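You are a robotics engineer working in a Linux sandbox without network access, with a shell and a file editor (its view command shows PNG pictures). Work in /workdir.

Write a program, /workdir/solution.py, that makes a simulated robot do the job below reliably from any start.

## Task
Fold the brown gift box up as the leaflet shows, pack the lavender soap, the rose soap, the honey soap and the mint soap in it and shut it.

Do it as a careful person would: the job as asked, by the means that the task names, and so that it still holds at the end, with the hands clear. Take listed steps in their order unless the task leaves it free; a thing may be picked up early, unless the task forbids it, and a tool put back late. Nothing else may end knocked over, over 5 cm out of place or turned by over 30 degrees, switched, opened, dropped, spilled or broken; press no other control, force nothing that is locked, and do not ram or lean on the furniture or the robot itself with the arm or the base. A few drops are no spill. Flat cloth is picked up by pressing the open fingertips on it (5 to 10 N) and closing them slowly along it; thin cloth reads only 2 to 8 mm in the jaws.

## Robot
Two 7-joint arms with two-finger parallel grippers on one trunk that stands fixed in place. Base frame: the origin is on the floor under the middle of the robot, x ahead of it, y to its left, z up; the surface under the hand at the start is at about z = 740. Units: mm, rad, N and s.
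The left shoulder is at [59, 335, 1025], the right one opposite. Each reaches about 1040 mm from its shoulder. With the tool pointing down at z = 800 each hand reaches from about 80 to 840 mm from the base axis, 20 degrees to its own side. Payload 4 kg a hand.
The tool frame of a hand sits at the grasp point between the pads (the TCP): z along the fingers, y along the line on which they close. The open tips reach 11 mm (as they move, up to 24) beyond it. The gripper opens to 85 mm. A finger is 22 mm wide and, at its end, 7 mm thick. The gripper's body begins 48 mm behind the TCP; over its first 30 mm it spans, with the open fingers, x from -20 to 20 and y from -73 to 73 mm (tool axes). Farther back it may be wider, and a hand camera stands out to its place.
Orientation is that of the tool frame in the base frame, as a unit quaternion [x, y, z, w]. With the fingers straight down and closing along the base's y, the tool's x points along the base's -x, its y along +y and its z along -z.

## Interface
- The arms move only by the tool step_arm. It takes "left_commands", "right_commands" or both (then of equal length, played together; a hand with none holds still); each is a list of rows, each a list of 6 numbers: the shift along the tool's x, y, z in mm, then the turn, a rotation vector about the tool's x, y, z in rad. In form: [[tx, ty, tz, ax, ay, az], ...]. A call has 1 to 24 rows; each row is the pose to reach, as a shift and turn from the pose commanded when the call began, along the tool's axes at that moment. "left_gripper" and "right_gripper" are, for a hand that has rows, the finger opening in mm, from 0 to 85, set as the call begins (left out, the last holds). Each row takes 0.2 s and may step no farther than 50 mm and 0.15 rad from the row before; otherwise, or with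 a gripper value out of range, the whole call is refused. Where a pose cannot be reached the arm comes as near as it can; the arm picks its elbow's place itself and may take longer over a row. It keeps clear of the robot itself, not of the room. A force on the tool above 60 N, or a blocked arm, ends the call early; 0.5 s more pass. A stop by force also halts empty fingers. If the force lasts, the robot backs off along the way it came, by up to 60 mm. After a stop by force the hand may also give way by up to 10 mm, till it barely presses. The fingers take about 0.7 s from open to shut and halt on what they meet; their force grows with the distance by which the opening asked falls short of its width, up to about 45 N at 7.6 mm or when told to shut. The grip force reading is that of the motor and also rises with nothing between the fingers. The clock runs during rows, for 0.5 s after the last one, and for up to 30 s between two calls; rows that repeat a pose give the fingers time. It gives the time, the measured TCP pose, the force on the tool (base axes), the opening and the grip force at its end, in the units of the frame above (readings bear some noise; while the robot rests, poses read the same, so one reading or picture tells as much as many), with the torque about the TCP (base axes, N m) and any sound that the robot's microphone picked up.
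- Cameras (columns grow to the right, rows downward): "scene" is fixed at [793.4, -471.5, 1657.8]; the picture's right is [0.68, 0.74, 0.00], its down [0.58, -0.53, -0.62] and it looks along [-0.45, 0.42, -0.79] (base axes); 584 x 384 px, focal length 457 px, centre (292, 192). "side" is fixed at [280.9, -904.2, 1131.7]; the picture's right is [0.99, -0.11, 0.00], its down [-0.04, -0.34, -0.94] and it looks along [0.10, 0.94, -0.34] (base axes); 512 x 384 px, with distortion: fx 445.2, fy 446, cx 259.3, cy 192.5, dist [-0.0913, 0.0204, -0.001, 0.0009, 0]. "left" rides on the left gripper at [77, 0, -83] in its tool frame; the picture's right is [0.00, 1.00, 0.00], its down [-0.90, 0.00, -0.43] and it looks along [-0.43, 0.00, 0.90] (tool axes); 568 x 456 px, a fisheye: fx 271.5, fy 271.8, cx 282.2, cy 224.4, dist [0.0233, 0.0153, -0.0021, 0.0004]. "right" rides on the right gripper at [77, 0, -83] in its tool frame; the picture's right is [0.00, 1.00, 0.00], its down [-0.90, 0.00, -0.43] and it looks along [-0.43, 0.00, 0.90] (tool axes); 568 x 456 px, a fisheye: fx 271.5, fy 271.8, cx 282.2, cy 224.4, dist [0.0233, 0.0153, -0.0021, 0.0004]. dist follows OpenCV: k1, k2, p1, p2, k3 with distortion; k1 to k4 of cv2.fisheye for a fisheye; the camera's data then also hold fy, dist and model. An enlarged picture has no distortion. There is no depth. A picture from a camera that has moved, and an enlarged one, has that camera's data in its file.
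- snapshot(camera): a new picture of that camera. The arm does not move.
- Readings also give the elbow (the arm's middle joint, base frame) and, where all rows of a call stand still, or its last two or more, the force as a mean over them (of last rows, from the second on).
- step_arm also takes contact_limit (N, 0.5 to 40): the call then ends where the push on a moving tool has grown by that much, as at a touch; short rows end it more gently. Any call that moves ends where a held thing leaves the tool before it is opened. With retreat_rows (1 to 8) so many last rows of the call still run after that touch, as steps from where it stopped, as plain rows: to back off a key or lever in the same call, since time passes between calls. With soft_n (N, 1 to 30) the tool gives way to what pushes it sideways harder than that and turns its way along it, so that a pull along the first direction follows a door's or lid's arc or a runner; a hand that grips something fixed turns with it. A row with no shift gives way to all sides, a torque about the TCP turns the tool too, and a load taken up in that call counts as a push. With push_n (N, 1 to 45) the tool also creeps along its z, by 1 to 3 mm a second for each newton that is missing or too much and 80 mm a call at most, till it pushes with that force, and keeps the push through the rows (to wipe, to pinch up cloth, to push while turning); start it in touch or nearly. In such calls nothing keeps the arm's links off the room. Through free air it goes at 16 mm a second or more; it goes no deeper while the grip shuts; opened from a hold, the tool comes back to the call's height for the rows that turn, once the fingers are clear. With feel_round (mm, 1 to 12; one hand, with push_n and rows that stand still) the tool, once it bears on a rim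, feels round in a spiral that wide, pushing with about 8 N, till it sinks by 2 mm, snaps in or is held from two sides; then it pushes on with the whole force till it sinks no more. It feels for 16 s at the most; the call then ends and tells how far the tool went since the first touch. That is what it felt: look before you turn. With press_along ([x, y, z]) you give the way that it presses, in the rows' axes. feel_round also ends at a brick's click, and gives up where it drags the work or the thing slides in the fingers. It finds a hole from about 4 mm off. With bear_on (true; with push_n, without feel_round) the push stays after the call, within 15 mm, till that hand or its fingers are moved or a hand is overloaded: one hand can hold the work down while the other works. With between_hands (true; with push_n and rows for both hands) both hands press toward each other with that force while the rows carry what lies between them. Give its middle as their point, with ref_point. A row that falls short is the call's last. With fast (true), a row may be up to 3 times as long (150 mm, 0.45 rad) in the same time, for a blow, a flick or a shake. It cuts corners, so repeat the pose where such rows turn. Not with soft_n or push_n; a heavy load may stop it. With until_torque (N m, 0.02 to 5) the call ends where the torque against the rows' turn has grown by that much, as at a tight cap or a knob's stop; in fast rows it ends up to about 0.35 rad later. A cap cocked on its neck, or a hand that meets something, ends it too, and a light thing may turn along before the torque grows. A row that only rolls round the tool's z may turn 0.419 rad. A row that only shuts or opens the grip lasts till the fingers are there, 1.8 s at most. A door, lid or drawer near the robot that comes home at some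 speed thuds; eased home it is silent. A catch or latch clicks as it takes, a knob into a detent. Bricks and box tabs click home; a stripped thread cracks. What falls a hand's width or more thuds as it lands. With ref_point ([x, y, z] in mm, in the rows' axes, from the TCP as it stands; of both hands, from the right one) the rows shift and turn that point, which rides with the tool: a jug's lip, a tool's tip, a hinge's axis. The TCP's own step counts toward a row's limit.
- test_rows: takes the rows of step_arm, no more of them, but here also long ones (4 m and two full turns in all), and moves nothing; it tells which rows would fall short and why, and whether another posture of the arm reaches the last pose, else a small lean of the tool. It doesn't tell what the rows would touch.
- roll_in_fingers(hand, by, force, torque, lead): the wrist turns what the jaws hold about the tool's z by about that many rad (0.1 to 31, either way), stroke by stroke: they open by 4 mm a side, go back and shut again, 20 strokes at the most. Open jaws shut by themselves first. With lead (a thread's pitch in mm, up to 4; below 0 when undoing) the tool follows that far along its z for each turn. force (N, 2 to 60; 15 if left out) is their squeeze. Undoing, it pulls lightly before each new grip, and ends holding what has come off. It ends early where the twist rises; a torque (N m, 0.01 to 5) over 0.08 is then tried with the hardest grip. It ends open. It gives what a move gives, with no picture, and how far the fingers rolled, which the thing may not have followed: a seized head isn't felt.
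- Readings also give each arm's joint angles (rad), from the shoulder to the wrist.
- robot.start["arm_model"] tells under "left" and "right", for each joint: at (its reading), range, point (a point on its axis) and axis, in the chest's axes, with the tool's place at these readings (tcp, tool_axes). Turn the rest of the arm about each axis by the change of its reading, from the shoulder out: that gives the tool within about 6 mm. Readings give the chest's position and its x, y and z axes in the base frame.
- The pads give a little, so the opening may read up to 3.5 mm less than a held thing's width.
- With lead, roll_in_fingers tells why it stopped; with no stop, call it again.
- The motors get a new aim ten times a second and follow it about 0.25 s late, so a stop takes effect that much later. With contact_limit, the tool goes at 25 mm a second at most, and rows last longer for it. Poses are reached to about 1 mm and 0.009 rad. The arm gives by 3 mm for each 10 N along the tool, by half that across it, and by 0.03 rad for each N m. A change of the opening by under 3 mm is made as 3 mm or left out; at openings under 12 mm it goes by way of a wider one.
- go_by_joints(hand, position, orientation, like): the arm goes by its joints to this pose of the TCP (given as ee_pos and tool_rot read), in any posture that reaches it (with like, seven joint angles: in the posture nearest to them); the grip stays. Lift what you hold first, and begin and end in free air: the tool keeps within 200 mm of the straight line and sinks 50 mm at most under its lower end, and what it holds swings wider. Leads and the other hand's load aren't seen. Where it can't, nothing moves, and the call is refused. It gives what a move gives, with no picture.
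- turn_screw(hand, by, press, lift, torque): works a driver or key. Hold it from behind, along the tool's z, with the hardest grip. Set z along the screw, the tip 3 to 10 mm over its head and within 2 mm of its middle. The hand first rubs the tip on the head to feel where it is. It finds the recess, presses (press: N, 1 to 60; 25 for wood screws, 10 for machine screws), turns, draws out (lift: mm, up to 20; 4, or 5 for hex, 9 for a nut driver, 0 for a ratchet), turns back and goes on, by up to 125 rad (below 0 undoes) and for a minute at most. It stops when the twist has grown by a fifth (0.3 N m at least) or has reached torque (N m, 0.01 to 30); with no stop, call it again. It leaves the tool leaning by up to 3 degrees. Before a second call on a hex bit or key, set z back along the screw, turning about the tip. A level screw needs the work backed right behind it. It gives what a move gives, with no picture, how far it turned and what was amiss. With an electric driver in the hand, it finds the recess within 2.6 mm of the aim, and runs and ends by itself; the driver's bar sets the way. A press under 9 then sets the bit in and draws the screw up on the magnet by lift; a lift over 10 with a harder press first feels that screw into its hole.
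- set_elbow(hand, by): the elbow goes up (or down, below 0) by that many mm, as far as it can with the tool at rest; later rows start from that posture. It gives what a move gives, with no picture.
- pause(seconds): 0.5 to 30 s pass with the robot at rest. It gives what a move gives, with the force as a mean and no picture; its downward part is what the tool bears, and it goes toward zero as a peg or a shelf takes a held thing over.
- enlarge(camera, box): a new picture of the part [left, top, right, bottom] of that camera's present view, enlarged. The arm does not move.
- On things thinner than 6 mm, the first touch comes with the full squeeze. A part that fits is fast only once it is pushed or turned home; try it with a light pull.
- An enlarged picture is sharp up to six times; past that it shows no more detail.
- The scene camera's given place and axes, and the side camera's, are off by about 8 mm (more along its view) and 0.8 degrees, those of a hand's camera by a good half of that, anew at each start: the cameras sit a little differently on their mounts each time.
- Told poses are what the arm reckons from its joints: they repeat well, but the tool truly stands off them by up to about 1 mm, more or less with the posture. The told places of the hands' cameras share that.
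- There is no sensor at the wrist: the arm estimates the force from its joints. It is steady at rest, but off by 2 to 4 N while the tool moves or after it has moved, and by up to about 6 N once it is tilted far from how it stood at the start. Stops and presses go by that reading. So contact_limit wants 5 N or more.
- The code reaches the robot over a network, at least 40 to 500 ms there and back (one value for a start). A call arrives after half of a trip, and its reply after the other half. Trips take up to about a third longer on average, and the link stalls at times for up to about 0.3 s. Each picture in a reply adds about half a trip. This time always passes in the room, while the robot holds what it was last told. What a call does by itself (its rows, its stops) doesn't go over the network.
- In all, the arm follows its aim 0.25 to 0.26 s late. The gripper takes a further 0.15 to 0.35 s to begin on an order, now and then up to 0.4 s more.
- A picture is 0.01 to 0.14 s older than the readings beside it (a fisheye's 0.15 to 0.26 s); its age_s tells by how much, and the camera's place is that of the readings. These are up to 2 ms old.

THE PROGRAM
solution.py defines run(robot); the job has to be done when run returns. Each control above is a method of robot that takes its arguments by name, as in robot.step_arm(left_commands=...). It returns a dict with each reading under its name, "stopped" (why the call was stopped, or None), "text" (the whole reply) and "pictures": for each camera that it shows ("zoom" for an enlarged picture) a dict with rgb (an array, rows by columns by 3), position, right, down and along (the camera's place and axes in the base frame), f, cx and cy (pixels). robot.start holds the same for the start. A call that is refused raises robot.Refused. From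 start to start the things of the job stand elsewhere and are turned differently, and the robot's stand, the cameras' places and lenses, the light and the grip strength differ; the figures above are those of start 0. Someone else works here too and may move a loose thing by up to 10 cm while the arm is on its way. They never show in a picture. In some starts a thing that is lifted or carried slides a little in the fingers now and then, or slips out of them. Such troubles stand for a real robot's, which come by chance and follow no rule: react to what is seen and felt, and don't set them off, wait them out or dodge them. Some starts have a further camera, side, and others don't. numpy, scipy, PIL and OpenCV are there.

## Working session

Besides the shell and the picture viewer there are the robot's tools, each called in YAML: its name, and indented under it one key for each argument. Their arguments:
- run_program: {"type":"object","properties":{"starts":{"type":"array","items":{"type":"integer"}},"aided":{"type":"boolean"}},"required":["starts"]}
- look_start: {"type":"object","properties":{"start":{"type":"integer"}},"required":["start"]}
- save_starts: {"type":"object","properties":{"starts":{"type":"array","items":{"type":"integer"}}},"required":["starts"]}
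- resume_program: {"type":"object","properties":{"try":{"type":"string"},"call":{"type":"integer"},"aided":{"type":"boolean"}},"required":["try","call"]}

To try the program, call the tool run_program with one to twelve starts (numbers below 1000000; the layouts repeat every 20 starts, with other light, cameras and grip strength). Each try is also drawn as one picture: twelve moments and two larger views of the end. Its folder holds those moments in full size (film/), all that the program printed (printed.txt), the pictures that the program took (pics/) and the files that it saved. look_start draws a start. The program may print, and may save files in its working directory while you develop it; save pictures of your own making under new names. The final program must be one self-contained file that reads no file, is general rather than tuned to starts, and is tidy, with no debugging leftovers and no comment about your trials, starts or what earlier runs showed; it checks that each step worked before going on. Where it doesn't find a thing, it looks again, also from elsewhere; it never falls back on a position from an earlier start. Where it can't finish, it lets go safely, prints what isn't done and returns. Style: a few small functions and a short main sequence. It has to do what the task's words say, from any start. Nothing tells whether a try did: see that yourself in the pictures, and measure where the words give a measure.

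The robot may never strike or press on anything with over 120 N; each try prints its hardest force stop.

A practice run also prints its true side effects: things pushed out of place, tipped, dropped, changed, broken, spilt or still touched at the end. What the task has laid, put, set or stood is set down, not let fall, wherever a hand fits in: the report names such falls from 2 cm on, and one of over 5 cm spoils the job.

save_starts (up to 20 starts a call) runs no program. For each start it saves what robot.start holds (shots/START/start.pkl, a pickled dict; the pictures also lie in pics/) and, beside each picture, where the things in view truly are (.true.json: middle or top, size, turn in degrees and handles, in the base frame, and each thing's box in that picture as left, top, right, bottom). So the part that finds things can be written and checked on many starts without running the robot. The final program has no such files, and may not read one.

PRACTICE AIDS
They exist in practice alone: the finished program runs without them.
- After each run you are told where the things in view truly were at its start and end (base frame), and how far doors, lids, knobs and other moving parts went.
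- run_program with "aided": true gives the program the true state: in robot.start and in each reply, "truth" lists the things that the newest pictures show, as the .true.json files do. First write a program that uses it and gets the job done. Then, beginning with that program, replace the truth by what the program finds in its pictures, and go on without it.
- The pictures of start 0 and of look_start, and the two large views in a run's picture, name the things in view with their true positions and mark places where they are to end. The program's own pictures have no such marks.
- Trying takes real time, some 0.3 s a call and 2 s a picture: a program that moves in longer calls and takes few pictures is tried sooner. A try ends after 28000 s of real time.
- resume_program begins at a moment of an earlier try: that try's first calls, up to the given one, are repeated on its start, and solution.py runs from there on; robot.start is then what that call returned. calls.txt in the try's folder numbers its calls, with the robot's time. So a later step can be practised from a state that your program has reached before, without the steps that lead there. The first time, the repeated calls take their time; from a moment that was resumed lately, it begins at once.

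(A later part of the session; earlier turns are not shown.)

```bash
cd /workdir; wc -l dev/*.py; cat dev/core.py
```

```text
   86 dev/core.py
   16 dev/e1.py
   32 dev/e2.py
   22 dev/e3.py
   21 dev/e4.py
   17 dev/geom.py
   15 dev/layouts.py
   65 dev/lib.py
    7 dev/r1.py
   19 dev/rect.py
  187 dev/sim.py
  117 dev/steps.py
    8 dev/t1.py
    7 dev/t2.py
   16 dev/t3.py
    5 dev/t4.py
    8 dev/tile.py
   12 dev/tops.py
  660 total
import re
import numpy as np
from scipy.spatial.transform import Rotation as Rot
np.set_printoptions(precision=1, suppress=True, linewidth=200)
UP=np.array([0.,0,1]); DOWN=Rot.from_quat([0,1,0,0]); SPIN={'left':1,'right':-1}
def V(*a): return np.array(a,float)
def cs(a): return np.cos(np.radians(a)),np.sin(np.radians(a))
def tipz(g): return -33+np.sqrt(57.5**2-(g/2-5.5)**2)
def attitude(hand,turn,tilt): return Rot.from_rotvec(tilt)*Rot.from_euler('z',SPIN[hand]*turn,degrees=True)*DOWN
def split(hand,R):
    z=R.apply(UP); ax=np.cross(-UP,z); n=np.linalg.norm(ax)
    tilt=ax/n*np.arctan2(n,-z[2]) if n>1e-9 else np.zeros(3)
    x=(Rot.from_rotvec(-tilt)*R).apply([1,0,0])
    return (SPIN[hand]*np.degrees(np.arctan2(-x[1],-x[0]))+40)%360-40,tilt
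class Arms:
    def __init__(s,robot):
        s.r=robot; s.truth={}; s.take(robot.start); s.cmd={h:s.pose(h) for h in SPIN}; s.heard=''
    def take(s,rep):
        if 'left_ee_pos' in rep: s.last=rep
        for t in rep.get('truth') or []: s.truth[t['name'].replace('brown gift box ','')]=t
        return rep
    def pose(s,h): return np.array(s.last[h+'_ee_pos']),Rot.from_quat(s.last[h+'_tool_rot'])
    def force(s,h): return np.array(s.last[h+'_ft_force'])
    def dense(s,h,way,step):
        out=[]; p0,R0=s.cmd[h]
        for p,R in way:
            (a0,t0),(a1,t1)=split(h,R0),split(h,R)
            n=int(max(np.linalg.norm(p-p0)/step,(np.radians(abs(a1-a0))+np.linalg.norm(t1-t0))/0.14)-1e-6)+1
            out+=[(p0+(p-p0)*u,attitude(h,a0+(a1-a0)*u,t0+(t1-t0)*u)) for u in np.arange(1,n+1)/n]
            p0,R0=p,R
        return out
    def move(s,ways,step=40,grip={}):
        ways={h:s.dense(h,w,step) for h,w in ways.items()}; n=max(map(len,ways.values()))
        for w in ways.values(): w+=[w[-1]]*(n-len(w))
        i=0
        while i<n:
            a={h+'_gripper':float(g) for h,g in grip.items() if i==0}; j=min(n,i+24)
            for h,w in ways.items():
                p0,R0=s.cmd[h]; a[h+'_commands']=[np.r_[R0.inv().apply(p-p0),(R0.inv()*R).as_rotvec()].tolist() for p,R in w[i:j]]
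            rep=s.take(s.r.step_arm(**a))
            extra=[l for l in rep['text'].split('\n') if l and not l.startswith(('time','left_','right_','chest','left joints','right joints'))]
            if extra: print('   NOTE',extra,rep['stopped'])
            if rep['stopped']:
                idle={h:[s.cmd[h]] for h in SPIN if h not in ways}; s.cmd={h:s.pose(h) for h in SPIN}
                if 'left the tool' not in rep['text']: return False
                j=i+int(re.search(r'row (\d+)',rep['text'])[1])-1
                if idle: s.move(idle,8)
                return s.move({h:w[j:] for h,w in ways.items()},step)
            for h,w in ways.items(): s.cmd[h]=s.pose(h) if 'short' in ' '.join(extra) else w[j-1]
            i=j
        return True
    def go(s,h,*way,step=40,grip=None): s.move({h:list(way)},step,{} if grip is None else {h:grip})
    def pause(s,t): s.take(s.r.pause(seconds=t))
class Box:
    def __init__(s,x,y,yaw):
        c,n=cs(yaw); ey=V(-n,c,0); ex=V(c,n,0); s.flip=ex[0]>0
        s.o=V(x,y,740); s.B=np.column_stack([-ex if s.flip else ex,ey,UP]); s.skew=np.degrees(np.arctan2(-s.B[1,0],-s.B[0,0]))
        s.front,s.back=('right','left') if s.flip else ('left','right')
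    def at(s,p): return s.o+s.B@np.asarray(p,float)
    def local(s,p): return s.B.T@(p-s.o)
    def pose(s,h,p,turn=270,lean=(0,0),gap=0,pad=None,corner=None):
        R=attitude(h,turn+SPIN[h]*s.skew,V(0,0,0)); tilt=np.cross(UP,s.B@np.radians([*lean,0]))
        for axis in R.apply([[0,1,0],[1,0,0]]): R=Rot.from_rotvec(axis*(tilt@axis))*R
        side=0 if pad is None else np.sign(R.apply([0,1,0])@(s.B@[*pad,0]))
        edge=0 if corner is None else np.sign(R.apply([1,0,0])@(s.B@[*corner,0]))
        return s.at(p)-R.apply([11*edge,side*gap/2,tipz(gap)]),R
def true_box(a): t=a.truth['brown gift box']; return Box(*t['centre'][:2],t['yaw'])
SHORT={'right side':'Rs','left side':'Ls','right front ear':'Rfe','left front ear':'Lfe','right back ear':'Rbe','left back ear':'Lbe','front wall':'fw','wall top':'top','inner wall':'in','back wall':'bw','lid':'lid','right lid wing':'Rw','left lid wing':'Lw','lid flap':'flap'}
KEYS=None
def show(a,tag,keys=None,**kw):
    keys=keys or KEYS
    t=a.truth['brown gift box']; seen={x['name'].replace('brown gift box ','') for x in a.last.get('truth',[])}
    print(f"{a.last['time']:.0f}s",tag,' '.join(f"{v}={a.truth[k]['now']:.0f}{'' if k in seen else '?'}" for k,v in SHORT.items() if k in a.truth and (abs(a.truth[k]['now'])>2 if keys is None else v in keys.split())),
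          '|',*np.round(t['centre'][:2]),t['yaw'],'tilt %s'%t['tilt'] if t['tilt']>1 else '','F',*[np.round(true_box(a).B.T@a.force(h)) for h in(true_box(a).front,true_box(a).back)],a.r.report() if type(a.r).__name__=='Sim' and VERB else '',flush=True)
    if type(a.r).__name__=='Sim' and DRAW: a.r.draw(tag,**kw)
VERB=DRAW=True
def tip(a,b,h,out):
    gap=a.last[h+'_finger_gap']; p,R=a.pose(h); side=np.sign(R.apply([0,1,0])@(b.B@[*out,0])); return b.local(p+R.apply([0,side*gap/2,tipz(gap)]))
SHOTS=[]
def zoom(a,b,p,cam='side',half=45,name='z.png',cols=3):
    import cv2
    c=a.r.start['pictures'].get(cam) or a.r.snapshot(camera=cam)['pictures'][cam]; a.r.start['pictures'][cam]=c
    d=b.at(p)-c['position']; u,v=c['cx']+c['f']*(d@c['right'])/(d@c['along']),c['cy']+c['f']*(d@c['down'])/(d@c['along'])
    im=a.r.enlarge(camera=cam,box=[int(u-half*1.3),int(v-half),int(u+half*1.3),int(v+half)])['pictures']['zoom']['rgb']
    SHOTS.append(cv2.resize(im,(520,400))); fr=SHOTS+[0*SHOTS[0]]*(-len(SHOTS)%cols)
    cv2.imwrite(name,np.vstack([np.hstack(fr[i:i+cols]) for i in range(0,len(fr),cols)])[...,::-1])
```

```bash
cd /workdir; cat dev/steps.py; cat dev/r1.py
```

```text
def rise(a,h,z=110):
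    p,R=a.cmd[h]; return V(p[0],p[1],max(p[2],740+z)),R
def park(a,b,h,y,turn=270,z=130):
    a.go(h,rise(a,h),b.pose(h,(0,y,z),turn))
def hold(a,b,h,xy,lean,press=10,turn=270):
    a.go(h,rise(a,h),b.pose(h,(*xy,90),turn,lean),grip=0); a.go(h,b.pose(h,(*xy,12),turn,lean)); a.go(h,b.pose(h,(*xy,4-press),turn,lean),step=5)
def plane(b,h,hinge,out,turn,gap,pad=1):
    """poses in the upright plane across a crease: u outward from the crease, z up, v along it"""
    out=V(*out); along=np.abs(out[::-1])
    return lambda u,z,lean=0,v=0,sway=0,gap=gap: b.pose(h,(*(V(*hinge)+u*out+v*along),z),turn,lean*out+sway*along,gap,pad*out)
def pry(a,h,at,L,top=40,bite=17,lean=8,release=True):
    a.go(h,rise(a,h),at(L+9,90,lean),grip=GAP); a.go(h,at(L+9,12,lean))
    a.go(h,at(L+9,-2,lean),step=5); a.go(h,at(L-bite,-2,lean),step=5); show(a,'bite')
    a.go(h,*[at(L*cs(t)[0]-bite,L*cs(t)[1]-1,lean) for t in np.linspace(0,top,5)[1:]],step=4); show(a,'lift')
    if release: a.go(h,at(L+9,L*.45,lean),step=8)
GAP=40
def crease(a,h,at,L,peak,v=0,sway=0,wait=8):
    k=dict(lean=15,v=v,sway=sway); r=L-10
    def arc(t):
        c,n=cs(t)
        return at(L*c,L*n-9,**k) if t<75 else at(r*c+1.5*n,3.5+r*n-1.5*c,**k)
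    a.go(h,at(L+12,30,**k),at(L+8,6,**k),step=15)
    a.go(h,*[arc(t) for t in[20,30,45,60,*range(80,peak-5,15),peak]],step=8); show(a,'over')
    a.pause(wait)
    a.go(h,*[arc(t) for t in range(peak-20,95,-20)],at(22,L-7,**k),at(28,100,**k),step=15); show(a,'done')
def sides(a):
    b=true_box(a); park(a,b,b.back,150); hold(a,b,b.front,(0,-12),(0,-26),12)
    for s in(1,-1):
        b=true_box(a); at=plane(b,b.back,(s*76.5,0),(s,0),270,GAP)
        a.go(b.back,rise(a,b.back),at(60,110,10,60))
        pry(a,b.back,at,51.5)
        b=true_box(a); at=plane(b,b.back,(s*76.5,0),(s,0),270,GAP)
        crease(a,b.back,at,51.5,137,45,15)
        a.go(b.back,at(0,120,0,90))
def ear(a,s,e):
    b=true_box(a); h=b.back if e>0 else b.front
    at=lambda x,y,z,gap: b.pose(h,(s*x,e*y,z),270,(0,e*5),gap,(-s,0))
    a.go(h,rise(a,h),at(118,112,90,0),grip=0)
    a.go(h,at(118,112,18,0),at(95,112,18,0),step=20)
    a.go(h,*[at(60,112,20,70)]*4,grip=70)
    a.go(h,at(47,102,20,70),at(44,88,20,70),at(48,62,20,70),at(52,58,20,70),step=10); show(a,'swept',el=60)
    a.go(h,at(48,62,20,70),at(44,88,20,70),at(47,102,20,70),at(58,118,20,70),step=10); show(a,'ear',el=60)
    a.go(h,at(60,120,100,70))
def ears(a):
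    b=true_box(a)
    for s in(-1,1): ear(a,s,1)
    park(a,b,b.front,-170); hold(a,b,b.back,(0,25),(0,20),10)
    for s in(-1,1): ear(a,s,-1)
K=dict(az=0,el=15,at=(0,-60,60),scale=1.3)
def front_roll(a,Y=35,X=0):
    b=true_box(a); h,k=b.front,b.back; at=plane(b,h,(0,-81.6),(0,-1),270,0)
    wall=lambda x,z,lx,ly=28,gap=0: b.pose(k,(x,Y,z),270,(lx,ly),gap)
    a.go(h,rise(a,h),at(130,90,35,X),grip=0); a.go(h,at(127,9,35,X))
    a.go(k,rise(a,k),wall(95,90,14,28,45),grip=45); a.go(k,wall(88,45,14,28,45),wall(82,26,14,28,45),step=20)
    a.go(k,*[wall(81.5,22,14)]*3,grip=0); show(a,'grip',**K)
    a.go(k,wall(81.5,22+(328-Y)*cs(4.8)[1],14,32.8),step=6); show(a,'tip',**K)
    a.go(h,at(103,8,35,X),step=10); show(a,'under',**K)
    a.go(k,wall(81.5,22,14),wall(83,14,20),step=6); show(a,'down',**K)
    a.go(h,*[at(r*cs(t)[0],r*cs(t)[1],l,X) for t,r,l in((15,101,35),(30,99,35),(50,96,28),(68,94,15))],step=10); show(a,'up',**K)
    a.go(k,wall(76.5,14,0),step=6); show(a,'square',**K)
    for seg in ROLL:
        a.go(h,*[at(u,z,l,X) for u,z,l in seg],step=6); show(a,str(seg[-1]),**K)
    a.go(h,at(-30,20,0,X),at(-30,90,0,X),step=10); show(a,'back',**K)
ROLL=[[(10,92,0),(-12,86,0)],[(-30,75,0),(-36,54,0)],[(-46,36,0)],[(-44,27,0),(-37,19,0)],[(-27,16,-3)],[(-18,16,-5)],[(-10,16,-5)]]
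def resync(a):
    a.move({h:[(a.cmd[h][0]+[0,0,60],a.cmd[h][1])] for h in SPIN}); a.cmd={h:a.pose(h) for h in SPIN}
def slide(a,b,goal,press=3):
    spots={b.front:(0,-60),b.back:(0,200)}
    on=lambda c,z: {h:[c.pose(h,(*p,z))] for h,p in spots.items()}
    a.move(on(b,90),grip={h:0 for h in spots}); show(a,'above'); a.move(on(b,10)); a.move(on(b,3-press),step=4); show(a,'press')
    a.move(on(goal,3-press),step=8); show(a,'slid'); a.move(on(goal,90),step=20)

def front(a):
    b=true_box(a); park(a,b,b.front,-170); front_roll(a)
def flatten(a,h,at,L,v=0,sway=0,peak=170,wait=8):
    k=dict(lean=15,v=v,sway=sway); r=L-10
    def arc(t):
        c,n=cs(t)
        return at(L*c,L*n-9,**k) if t<75 else at(r*c+1.5*n,4+r*n-1.5*c,**k)
    a.go(h,at(L+12,30,**k),at(L+8,6,**k),step=15)
    a.go(h,*[arc(t) for t in[20,30,45,60,*range(80,peak-5,15),peak]],step=8); show(a,'over',**K2)
    a.pause(wait)
    a.go(h,*[arc(t) for t in range(peak-15,90,-15)],at(22,L-7,**k),at(28,100,**k),step=12); show(a,'done',**K2)
K2=dict(az=20,el=25,at=(0,150,60),scale=.9)
def lid_panels(a):
    b=true_box(a); h=b.back
    a.go(h,rise(a,h),b.pose(h,(0,330,130),180)); hold(a,b,b.front,(0,170),(0,-26),12)
    b=true_box(a); pry(a,h,plane(b,h,(0,285.6),(0,1),180,GAP),42.4,bite=11)
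    b=true_box(a); flatten(a,h,plane(b,h,(0,285.6),(0,1),180,GAP),42.4)
    for s in(1,-1):
        b=true_box(a); park(a,b,h,300); hold(a,b,b.front,(-s*25,185),(0,-26),12)
        b=true_box(a); at=plane(b,h,(s*72,200),(s,0),270,GAP)
        a.go(h,at(60,110,10,60)); pry(a,h,at,43.5)
        b=true_box(a); at=plane(b,h,(s*72,200),(s,0),270,GAP)
        flatten(a,h,at,43.5,45,18)
    park(a,b,h,300)
def rim(a,b):
    h=b.front; at=lambda z: b.pose(h,(0,-86,z),270,(0,-30))
    a.go(h,rise(a,h,130),at(110),grip=0); a.go(h,at(62)); a.go(h,at(46),step=5)
K3=dict(az=0,el=10,at=(0,90,100),scale=.8)
def back_wall(a):
    b=true_box(a); h=b.back; rim(a,b)
    def at(t,up,gap):
        c,n=cs(t); return b.pose(h,(70,81.5+150*c-up*n,1.5+150*n+up*c),270,(0,30-t),gap)
    a.go(h,at(0,70,50),grip=50); a.go(h,at(0,16,50),step=20); a.go(h,*[at(0,16,0)]*3,grip=0); show(a,'wing',**K3)
    a.go(h,*[at(t,16,0) for t in range(5,56,10)],step=10); show(a,'raised',**K3)
    a.go(h,at(40,16,0),at(28,16,0),step=10); a.go(h,*[at(28,16,40)]*3,grip=40); a.go(h,at(28,80,40)); show(a,'let go',**K3)
def shut(a):
    b=true_box(a); h=b.back
    at=lambda y,z,lean: b.pose(h,(0,y,z),180,(0,lean),0,(0,-1))
    a.go(h,rise(a,h,220),at(320,200,30),grip=0); a.go(h,at(310,30,35))
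    for t,r,l in((10,180,35),(30,180,35),(50,180,30),(70,180,25),(88,180,20)):
        a.go(h,at(81.5+r*cs(t)[0]+6,r*cs(t)[1],l),step=15); show(a,f'wall{t}',**K3)
    for t in(105,120,130,140,150,160,170,176,180,183):
        c,n=cs(t); a.go(h,at(81.5+125*c+4*n,52.5+125*n-4*c,20),step=8); show(a,f'lid{t}',**K3)
    a.pause(3); a.go(h,at(-43,120,20),step=8); show(a,'off',**K3)
    a.go(b.front,rise(a,b.front),step=10); show(a,'free',**K3)
def run(robot):
    global KEYS
    a=Arms(robot); a.pause(.5); b=true_box(a); h=b.front
    KEYS='Rs Ls Rfe Lfe fw top in'; at=plane(b,h,(0,-81.6),(0,-1),180,55,-1)
    for seg in [[(0,92),(-15,90)],[(-36,80)],[(-25,70)],[(-25,56)],[(-27,40)],[(-30,18)]]:
        a.go(h,*[at(*p) for p in seg],step=6); show(a,f"{seg[-1]} {tip(a,b,h,(0,1))+[0,81.6,0]} gap {a.last[h+'_finger_gap']}")
        zoom(a,b,(0,-70,70),'scene',30)
```

```bash
cd /workdir; cat dev/sim.py; cat dev/t2.py; cat dev/t3.py
```

```text
"""Own rough offline model of box + two floating hands, built from measurements. Mimics robot.step_arm."""
import numpy as np, mujoco, cv2
from scipy.spatial.transform import Rotation as Rot
from scipy.spatial import ConvexHull
def tipz(g): return -33+np.sqrt(57.5**2-(g/2-5.5)**2)
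def drive(g): return .699-np.arcsin((g/2-5.6)/57.5)
def rect(x0,x1,y0,y1): return [(x0,y0),(x1,y0),(x1,y1),(x0,y1)]
P={'base':(None,None,None,rect(-76.5,76.5,-81.6,81.5),0)}
for s,n in((1,'right'),(-1,'left')):
    m=lambda pts:[(s*x,y) for x,y in pts]
    P[n+' side']=('base',(s*76.5,0),(0,-s),m(rect(76.5,128,-78.3,78.2)),157)
    P[n+' front ear']=(n+' side',(0,-78.3),(-1,0),m([(79.4,-78.3),(125.5,-78.3),(125.5,-119),(115.5,-138.5),(79.4,-138.5)]),46)
    P[n+' back ear']=(n+' side',(0,78.2),(1,0),m([(80,78.2),(125.5,78.2),(125.5,109),(116,129),(80,129)]),46)
P['front wall']=('base',(0,-81.6),(-1,0),rect(-78,78,-132.8,-81.6),153)
P['wall top']=('front wall',(0,-132.8),(-1,0),rect(-73.5,73.5,-139.6,-132.8),147)
P['inner wall']=('wall top',(0,-139.6),(-1,0),[(-73.5,-139.6),(73.5,-139.6),(71,-188.5),(-71,-188.5)],147)
P['back wall']=('base',(0,81.5),(1,0),rect(-76.5,76.5,81.5,132.5),153)
P['lid']=('back wall',(0,132.5),(1,0),rect(-72.5,72.5,132.5,285.6),145)
for s,n in((1,'right'),(-1,'left')):
    P[n+' lid wing']=('lid',(s*72,0),(0,-s),[(s*x,y) for x,y in[(72,137.5),(80,138.5),(90,144.5),(101,156.5),(109,170),(115.5,184),(115.5,260),(72,277)]],140)
P['lid flap']=('lid',(0,285.6),(1,0),[(-67.5,285.6),(67.5,285.6),(56,328),(-56,328)],135)
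def f(v): return ' '.join('%.6g'%x for x in np.ravel(v))
def hand_xml(h,bit,assets):
    c=f'contype="{bit}" conaffinity="1"'
    def mesh(name,pts): assets.append(f'<mesh name="{h}{name}" vertex="{f(np.array(pts)/1e3)}"/>'); return f'<geom name="{h}:{name}" type="mesh" mesh="{h}{name}" {c} mass="0.02"/>'
    bx=lambda x,ys:[(sx*x,y,z) for sx in(-1,1) for y,z in ys]
    x=f'<body name="{h}" gravcomp="1"><freejoint name="{h}"/><inertial pos="0 0 0" mass="2" diaginertia=".02 .02 .02"/>'
    x+=mesh('palm',bx(20,[(-20,-58),(20,-58),(42,-80),(-42,-80)]))
    x+=f'<geom name="{h}:body" type="cylinder" size=".043" fromto="0 0 -.085 0 0 -.14" {c}/><geom name="{h}:wrist" type="cylinder" size=".047" fromto="0 0 -.12 0 0 -.33" {c}/>'
    x+=f'<geom name="{h}:cam" type="box" size=".018 .018 .018" pos=".085 0 -.1" euler="0 -25 0" {c}/><geom name="{h}:vis" type="box" size=".022 .045 .014" pos=".066 0 -.14" {c}/><geom name="{h}:block" type="box" size=".012 .018 .021" pos="-.056 0 -.113" {c}/>'
    for s in(1,-1):
        m=lambda l:[(s*y,z) for y,z in l]; at=lambda y,z: f'0 {s*y/1e3} {z/1e3}'
        def bar(name,w,t,p,q):
            p,q=np.array(p),np.array(q); d=(q-p)/np.linalg.norm(q-p); n=np.array([d[1],-d[0]])
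            return mesh(name,bx(w,m([p-t*n,p+t*n,q-t*n,q+t*n,p-t*d*.8,q+t*d*.8])))
        J=lambda n,rest: f'<joint name="{h}{n}{s}" axis="{s} 0 0" solreflimit="0.003 1" solimplimit="0.99 0.999 0.001" {rest}/>'
        x+=f'<body gravcomp="1" pos="{at(30.6,-83.5)}">'+J('drv','armature="0.005" damping="0.1"')+bar(f'knuckle{s}',9,6.5,(0,0),(31.5,-3.8))
        x+=f'<body gravcomp="1" name="{h}c{s}" pos="{at(31.5,-3.76)}">'+J('cpl','armature="0.001" range="-90 0"')+bar(f'coup{s}',13.5,6,(0,0),(6.1,47.3))+'</body></body>'
        x+=f'<body gravcomp="1" pos="{at(13.2,-77.5)}">'+J('spr','armature="0.001" damping="0.005" stiffness="0.05" springref="150" range="-17 50"')+bar(f'link{s}',19.5,5.5,(0,0),(37,44))
        x+=f'<body gravcomp="1" name="{h}f{s}" pos="{at(55,37.5)}">'+J('fol',f'armature="0.001" range="-50 50" pos="{at(-18,6.5)}"')
        m=lambda l:[(s*(y-25.6),z+51) for y,z in l]
        x+=mesh(f'pad{s}',bx(11,m([(0,0),(6.3,0),(6.3,-37.5),(0,-37.5)])))
        x+=mesh(f'back{s}',bx(8,m([(6,-6),(11,-6),(13,-9),(13,-37.5),(6,-37.5)])))
        x+=mesh(f'fol{s}',bx(13.5,m([(3,-38),(13,-37),(31,-47),(30,-57),(3,-50)])))+'</body></body>'
    return x+'</body>'
class Refused(Exception): pass
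class Sim:
    Refused=Refused
    def __init__(s,ratio=0.545,relax=0.19,my=0.26,mu=0.5,mu_card=0.4,mu_table=0.35,centre=(520,71),yaw=173,soaps=(),err=(0,0,0),latch=True):
        s.ratio,s.relax,s.err,s.latch=ratio,relax,np.array(err,float),latch
        assets=[]
        def body(n):
            par,piv,ax,pts,L=P[n]; k=n.replace(' ','_')
            assets.append(f'<mesh name="{k}" vertex="{f([(x/1e3,y/1e3,z) for x,y in pts for z in(-.0015,.0015)])}"/>')
            x=f'<body name="{n}"'+(f' pos="{centre[0]/1e3} {centre[1]/1e3} .7415" euler="0 0 {yaw}"><freejoint name="box"/>' if par is None else
               f'><joint name="{n}" pos="{piv[0]/1e3} {piv[1]/1e3} 0" axis="{ax[0]} {ax[1]} 0" range="-45 178" armature="2e-5" damping="{0.004*L/157}" frictionloss="{0.012*L/157}"/>')
            x+=f'<geom name="{n}" type="mesh" mesh="{k}" density="170" friction="{mu_card}" contype="1" conaffinity="1"/>'
            return x+''.join(body(c) for c in P if P[c][0]==n)+'</body>'
        w=body('base')+hand_xml('left',2,assets)+hand_xml('right',4,assets)
        for i,(x,y,a) in enumerate(soaps): w+=f'<body name="soap{i}" pos="{x/1e3} {y/1e3} .7535" euler="0 0 {a}"><freejoint/><geom name="soap{i}" type="box" size=".0275 .02 .0095" mass=".042" friction=".4"/></body>'
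        act=''.join(f'<position joint="{h}drv{k}" kp="34" forcerange="-2.5 2.5"/>' for h in('left','right') for k in(1,-1))
        so='solref="0.003 1" solimp="0.99 0.999 0.001"'
        eq=''.join(f'<joint joint1="{h}drv1" joint2="{h}drv-1" {so}/>'+''.join(f'<connect anchor="0 0 0" body1="{h}f{k}" body2="{h}c{k}" {so}/>' for k in(1,-1)) for h in('left','right'))
        pairs=''.join(f'<pair geom1="{h}:pad1" geom2="{h}:pad-1" {so}/>' for h in('left','right'))
        xml=f'''<mujoco><option timestep="0.001" integrator="implicitfast" cone="elliptic" impratio="10"><flag multiccd="enable"/></option>
<default><geom solref="0.003 1" solimp="0.99 0.999 0.0005" friction="{mu}"/></default><asset>{''.join(assets)}</asset>
<worldbody><geom name="table" type="plane" size="2 2 1" pos="0 0 .74" friction="{mu_table}" priority="1"/>{w}</worldbody><actuator>{act}</actuator><equality>{eq}</equality><contact>{pairs}</contact></mujoco>'''
        s.m=mujoco.MjModel.from_xml_string(xml); s.d=mujoco.MjData(s.m); m,d=s.m,s.d
        s.names=[n for n in P if n!='base']; s.jid=np.array([m.joint(n).id for n in s.names]); s.qa=m.jnt_qposadr[s.jid]
        s.My=np.array([P[n][4] for n in s.names])*my/157; s.peak=np.full(14,15.); s.held=np.zeros(14); s.locked=False
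        s.cmd={'left':(np.array([494.,227,1042]),np.diag([-1.,1,-1])),'right':(np.array([530.,-116,1007]),np.diag([-1.,1,-1]))}
        s.gap={'left':85.,'right':85.}; s.gapcmd=dict(s.gap); s.F={h:np.zeros(3) for h in s.cmd}
        for h,(p,R) in s.cmd.items():
            d.joint(h).qpos[:]=np.r_[p/1e3,Rot.from_matrix(R).as_quat(scalar_first=True)]
        s.hb={h:m.body(h).id for h in s.cmd}; s.touch={}; s.clear=99; s.frames=[]; s.maxF=0
        s.hg={h:[g for g in range(m.ngeom) if m.geom(g).name.startswith(h+':')] for h in s.cmd}
        mujoco.mj_forward(m,d); s.start=s.reply()
    def angles(s): return dict(zip(s.names,np.round(np.degrees(s.d.qpos[s.qa]),1).tolist()))
    def crease(s,dt):
        q=np.degrees(s.d.qpos[s.qa]); s.peak=np.maximum(s.peak,q)
        st=s.ratio*(s.peak-15); s.held=np.minimum(s.relax*(s.peak-st)*(s.peak>20),s.held+np.maximum(0,q-st-s.held)*dt/45)
        s.m.jnt_stiffness[s.jid]=s.My*(.68+.32*np.exp(-np.maximum(0,s.peak-15)/10))/np.radians(s.peak-st); s.m.qpos_spring[s.qa]=np.radians(st+s.held)
        i=[s.names.index(n) for n in('front wall','wall top','inner wall')]
        if s.latch and not s.locked:
            tip=s.d.body('inner wall').xpos+s.d.body('inner wall').xmat.reshape(3,3)@[0,-.1885,0]
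            t=s.d.body('base').xmat.reshape(3,3).T@(tip-s.d.body('base').xpos)*1e3
            if t[2]<4 and -78<t[1]<-73 and abs(q[i[0]]-90)<10: s.locked=True; s.sound='click'
        if s.locked: s.m.jnt_stiffness[s.jid[i]]=3; s.m.qpos_spring[s.qa[i]]=np.pi/2
    def tick(s,aim,n=4):
        m,d=s.m,s.d; dt=n*.001
        s.crease(dt)
        for k,h in enumerate(s.cmd):
            b=s.hb[h]; p,R=aim[h]; v=d.joint(h).qvel; Rc=d.xmat[b].reshape(3,3)
            F=(p+s.err-d.xpos[b]*1e3)*[1.3,1.8,3.3]; s.F[h]=-F; s.maxF=max(s.maxF,np.linalg.norm(F) if np.linalg.norm(v[:3])<.005 else 0)
            E=R@Rc.T; w=.5*np.array([E[2,1]-E[1,2],E[0,2]-E[2,0],E[1,0]-E[0,1]])
            d.xfrc_applied[b]=np.r_[F-v[:3]*[130,130,180],33*w-1.6*(Rc@v[3:])]
            s.gap[h]+=np.clip(s.gapcmd[h]-s.gap[h],-121*dt,121*dt)
            d.ctrl[2*k:2*k+2]=drive(s.gap[h]) if s.gap[h]>0 else .88
        mujoco.mj_step(m,d,n)
    def watch(s):
        m,d=s.m,s.d
        for i,c in enumerate(d.contact):
            a,b=sorted([m.geom(c.geom1).name,m.geom(c.geom2).name],key=lambda n:':' not in n)
            if ':' in a and ':' not in b:
                fo=np.zeros(6); mujoco.mj_contactForce(m,d,i,fo); key=a.rstrip('-1')+'>'+b
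                if fo[0]>0.2: s.touch[key]=max(s.touch.get(key,0),round(fo[0]))
        for a in s.hg['left']:
            near=np.linalg.norm(d.geom_xpos[s.hg['right']]-d.geom_xpos[a],axis=1)-m.geom_rbound[s.hg['right']]-m.geom_rbound[a]<s.clear/1e3
            for b in np.array(s.hg['right'])[near]:
                x=mujoco.mj_geomDistance(m,d,a,b,.1,None)*1e3
                if x<s.clear and x!=0: s.clear=x; s.pair=(m.geom(a).name,m.geom(b).name)
    def wait(s,t):
        for i in range(int(t/.004)):
            s.tick(s.cmd)
            if i%50==0: s.watch()
    def step_arm(s,left_commands=None,right_commands=None,left_gripper=None,right_gripper=None):
        rows={h:np.array([[0]*6]+r,float) for h,r in(('left',left_commands),('right',right_commands)) if r}
        for h,g in(('left',left_gripper),('right',right_gripper)):
            if g is not None: s.gapcmd[h]=g
        for r in rows.values():
            assert len(r)<=25 and np.linalg.norm(np.diff(r[:,:3],axis=0),axis=1).max()<=50
        base=dict(s.cmd); s.sound=None
        for i in range(len(next(iter(rows.values())))-1):
            seg={}
            for h,r in rows.items():
                p,R=base[h]; Ra,Rb=[Rot.from_matrix(R)*Rot.from_rotvec(r[j,3:]) for j in(i,i+1)]; rv=(Ra.inv()*Rb).as_rotvec(); assert np.linalg.norm(rv)<=.1501
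                u=np.arange(1,51)[:,None]/50; seg[h]=(p+(r[i,:3]+u*(r[i+1,:3]-r[i,:3]))@R.T,(Ra*Rot.from_rotvec(u*rv)).as_matrix())
            for k in range(50):
                for h in seg: s.cmd[h]=(seg[h][0][k],seg[h][1][k])
                s.tick(s.cmd)
                if k%25==0: s.watch()
        s.wait(.6); return s.reply()
    def pause(s,seconds): s.sound=None; s.wait(seconds); return s.reply()
    def reply(s):
        d=s.d; r={'stopped':None,'text':'sound: click' if getattr(s,'sound',None) else '','pictures':{},'time':d.time}
        for h,b in s.hb.items():
            r[h+'_ee_pos']=d.xpos[b]*1e3-s.err; r[h+'_tool_rot']=Rot.from_matrix(d.xmat[b].reshape(3,3)).as_quat(); r[h+'_ft_force']=s.F[h]
            r[h+'_finger_gap']=2*(5.6+57.5*np.sin(.699-d.joint(f'{h}drv1').qpos[0]))
        R=d.body('base').xmat.reshape(3,3)
        r['truth']=[{'name':'brown gift box','centre':np.round(d.body('base').xpos*1e3,1).tolist(),'yaw':round(float(np.degrees(np.arctan2(R[1,0],R[0,0]))),1),'tilt':round(float(np.degrees(np.arccos(min(1,R[2,2])))),1)}]+[{'name':'brown gift box '+n,'now':a} for n,a in s.angles().items()]
        return r
    def curl(s,h): return max(-np.degrees(s.d.joint(f'{h}cpl{k}').qpos[0]) for k in(1,-1))
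    def report(s):
        t=f"touch {s.touch} clear {s.clear:.0f} {getattr(s,'pair','') if s.clear<30 else ''}"; s.touch={}; s.clear=99; return t
    def draw(s,label='',az=30,el=35,at=(0,40,50),size=(400,320),scale=.85):
        m,d=s.m,s.d; Rb=d.body('base').xmat.reshape(3,3); yaw=np.arctan2(Rb[1,0],Rb[0,0]); a=np.radians(az)+yaw; e=np.radians(el)
        v=np.array([np.cos(a)*np.cos(e),np.sin(a)*np.cos(e),np.sin(e)]); r=np.array([-np.sin(a),np.cos(a),0]); u=np.cross(v,r); C=np.array([r,-u,v])
        o=np.r_[d.body('base').xpos[:2]*1e3,740]+Rot.from_euler('z',yaw).apply(at); im=np.full((size[1],size[0],3),(120,150,130),'u1'); zb=np.full(im.shape[:2],-1e9); ids=np.zeros(im.shape[:2],int)
        for g in range(1,m.ngeom):
            z=m.geom_size[g]; t=m.geom_type[g]
            if t==7: k=m.geom_dataid[g]; pts=m.mesh_vert[m.mesh_vertadr[k]:][:m.mesh_vertnum[k]]
            elif t==6: pts=np.array([(i,j,k) for i in(-1,1) for j in(-1,1) for k in(-1,1)])*z
            else: pts=np.array([(z[0]*np.cos(w),z[0]*np.sin(w),k*z[1]) for w in np.arange(12)*np.pi/6 for k in(-1,1)])
            q=((pts@d.geom_xmat[g].reshape(3,3).T+d.geom_xpos[g])*1e3-o)@C.T*scale+[size[0]/2,size[1]/2,0]; H=ConvexHull(q); n=m.geom(g).name
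            col=np.array((90,90,140) if n.startswith('left:') else (140,90,90) if ':' in n else (230,200,230) if 'soap' in n else (215,170,110))
            for tri,eq in zip(H.simplices,H.equations):
                if eq[2]<1e-3: continue
                mk=np.zeros(im.shape[:2],'u1'); cv2.fillConvexPoly(mk,np.round(q[tri,:2]).astype('i4'),1); y,x=np.nonzero(mk)
                zz=np.clip(-(eq[0]*x+eq[1]*y+eq[3])/eq[2],q[tri,2].min(),q[tri,2].max()); ok=zz>zb[y,x]; y,x=y[ok],x[ok]
                zb[y,x]=zz[ok]; ids[y,x]=g; im[y,x]=col*(.55+.45*abs(eq[:3]@[.4,-.6,.69]))
        im[1:][np.diff(ids,axis=0)!=0]//=2; im[:,1:][np.diff(ids,axis=1)!=0]//=2
        cv2.putText(im,label,(4,14),0,.5,(255,255,255)); s.frames.append(im)
    def save(s,name='pics/t.png',cols=4):
        fr=s.frames+[0*s.frames[0]]*(-len(s.frames)%cols)
        cv2.imwrite(name,np.vstack([np.hstack(fr[i:i+cols]) for i in range(0,len(fr),cols)])[...,::-1]); s.frames=[]
def snapshot(s,a):
    import copy
    return copy.deepcopy({k:v for k,v in s.__dict__.items() if k not in('m','frames')}),copy.deepcopy({k:v for k,v in a.__dict__.items() if k!='r'})
def restore(s,a,snap):
    import copy
    s.__dict__.update(copy.deepcopy(snap[0])); a.__dict__.update(copy.deepcopy(snap[1]))
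def preset(r,peaks,held=True):
    for n,p in peaks.items():
        for i,k in enumerate(r.names):
            if k.replace('right ','').replace('left ','')==n:
                r.peak[i]=p; st=r.ratio*(p-15); r.held[i]=r.relax*(p-st)*(1 if held and n in('side','lid wing','lid flap') else .2); r.d.qpos[r.qa[i]]=np.radians(st+r.held[i])
    mujoco.mj_forward(r.m,r.d)
def place(r,a,h,pose,gap):
    p,R=pose; r.cmd[h]=(p,R.as_matrix()); a.cmd[h]=pose; r.gap[h]=r.gapcmd[h]=gap
    r.d.joint(h).qpos[:]=np.r_[(p+r.err)/1e3,R.as_quat(scalar_first=True)]
    for k in(1,-1):
        for n,q in(('drv',1),('spr',1),('fol',-1),('cpl',0)): r.d.joint(f'{h}{n}{k}').qpos=q*drive(gap)
    mujoco.mj_forward(r.m,r.d)
def random_sim(seed,**kw):
    g=np.random.default_rng(seed); u=g.uniform
    k=dict(ratio=u(.47,.62),my=u(.18,.32),mu=u(.45,.8),mu_card=u(.3,.6),mu_table=u(.4,.55),err=(u(-2,2),u(-2,2),u(-1,1)),centre=(450,60),yaw=180); k.update(kw)
    r=Sim(**k); r.My*=u(.98,1.02,14); r.desc=' '.join(f'{a}={np.round(k[a],2)}' for a in('ratio','my','mu','mu_card','err')); return r
import time,pickle
from sim import *
exec(open('dev/core.py').read()); exec(open('dev/steps.py').read())
r=Sim(centre=(450,60),yaw=180,my=.3); a=Arms(r); b=true_box(a); preset(r,{'side':120,'front ear':138,'back ear':138})
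place(r,a,b.back,b.pose(b.back,(0,100,120)),0); place(r,a,b.front,b.pose(b.front,(0,-170,130),270),0); a.pause(.5)
KEYS='Rs Ls Rfe Lfe fw top in'; K=dict(az=180,el=12,at=(0,-60,70),scale=1.2)
front(a); r.save(cols=5)
import sys,multiprocessing as mp
from sim import *
exec(open('dev/core.py').read()); exec(open('dev/steps.py').read())
def trial(seed):
    global show
    r=random_sim(seed,my=np.random.default_rng(seed).uniform(.18,.4)); a=Arms(r); b=true_box(a); preset(r,{'side':125,'front ear':138,'back ear':138})
    place(r,a,b.back,b.pose(b.back,(0,100,120)),0); place(r,a,b.front,b.pose(b.front,(0,-170,130),270),0); a.pause(.5)
    log=[]
    def show(a,tag,**k):
        q=r.angles()
        if tag[0]=='(' or tag=='up': log.append('%2.0f/%3.0f/%2.0f/%2.0f/%2.0f'%tuple(q[k] for k in('left side','left front ear','front wall','wall top','inner wall')))
    front_roll(a)
    F=max([v for k,v in r.touch.items() if k.startswith(b.front)])
    return f"{seed} {'OK ' if r.locked else 'BAD'} F{F:3} "+' | '.join(log[:4]+log[-1:])+f" clr {r.clear:.0f} "+('' if r.locked else r.desc)
with mp.Pool(2) as p:
    for l in p.imap(trial,range(int(sys.argv[1]))): print(l)
```

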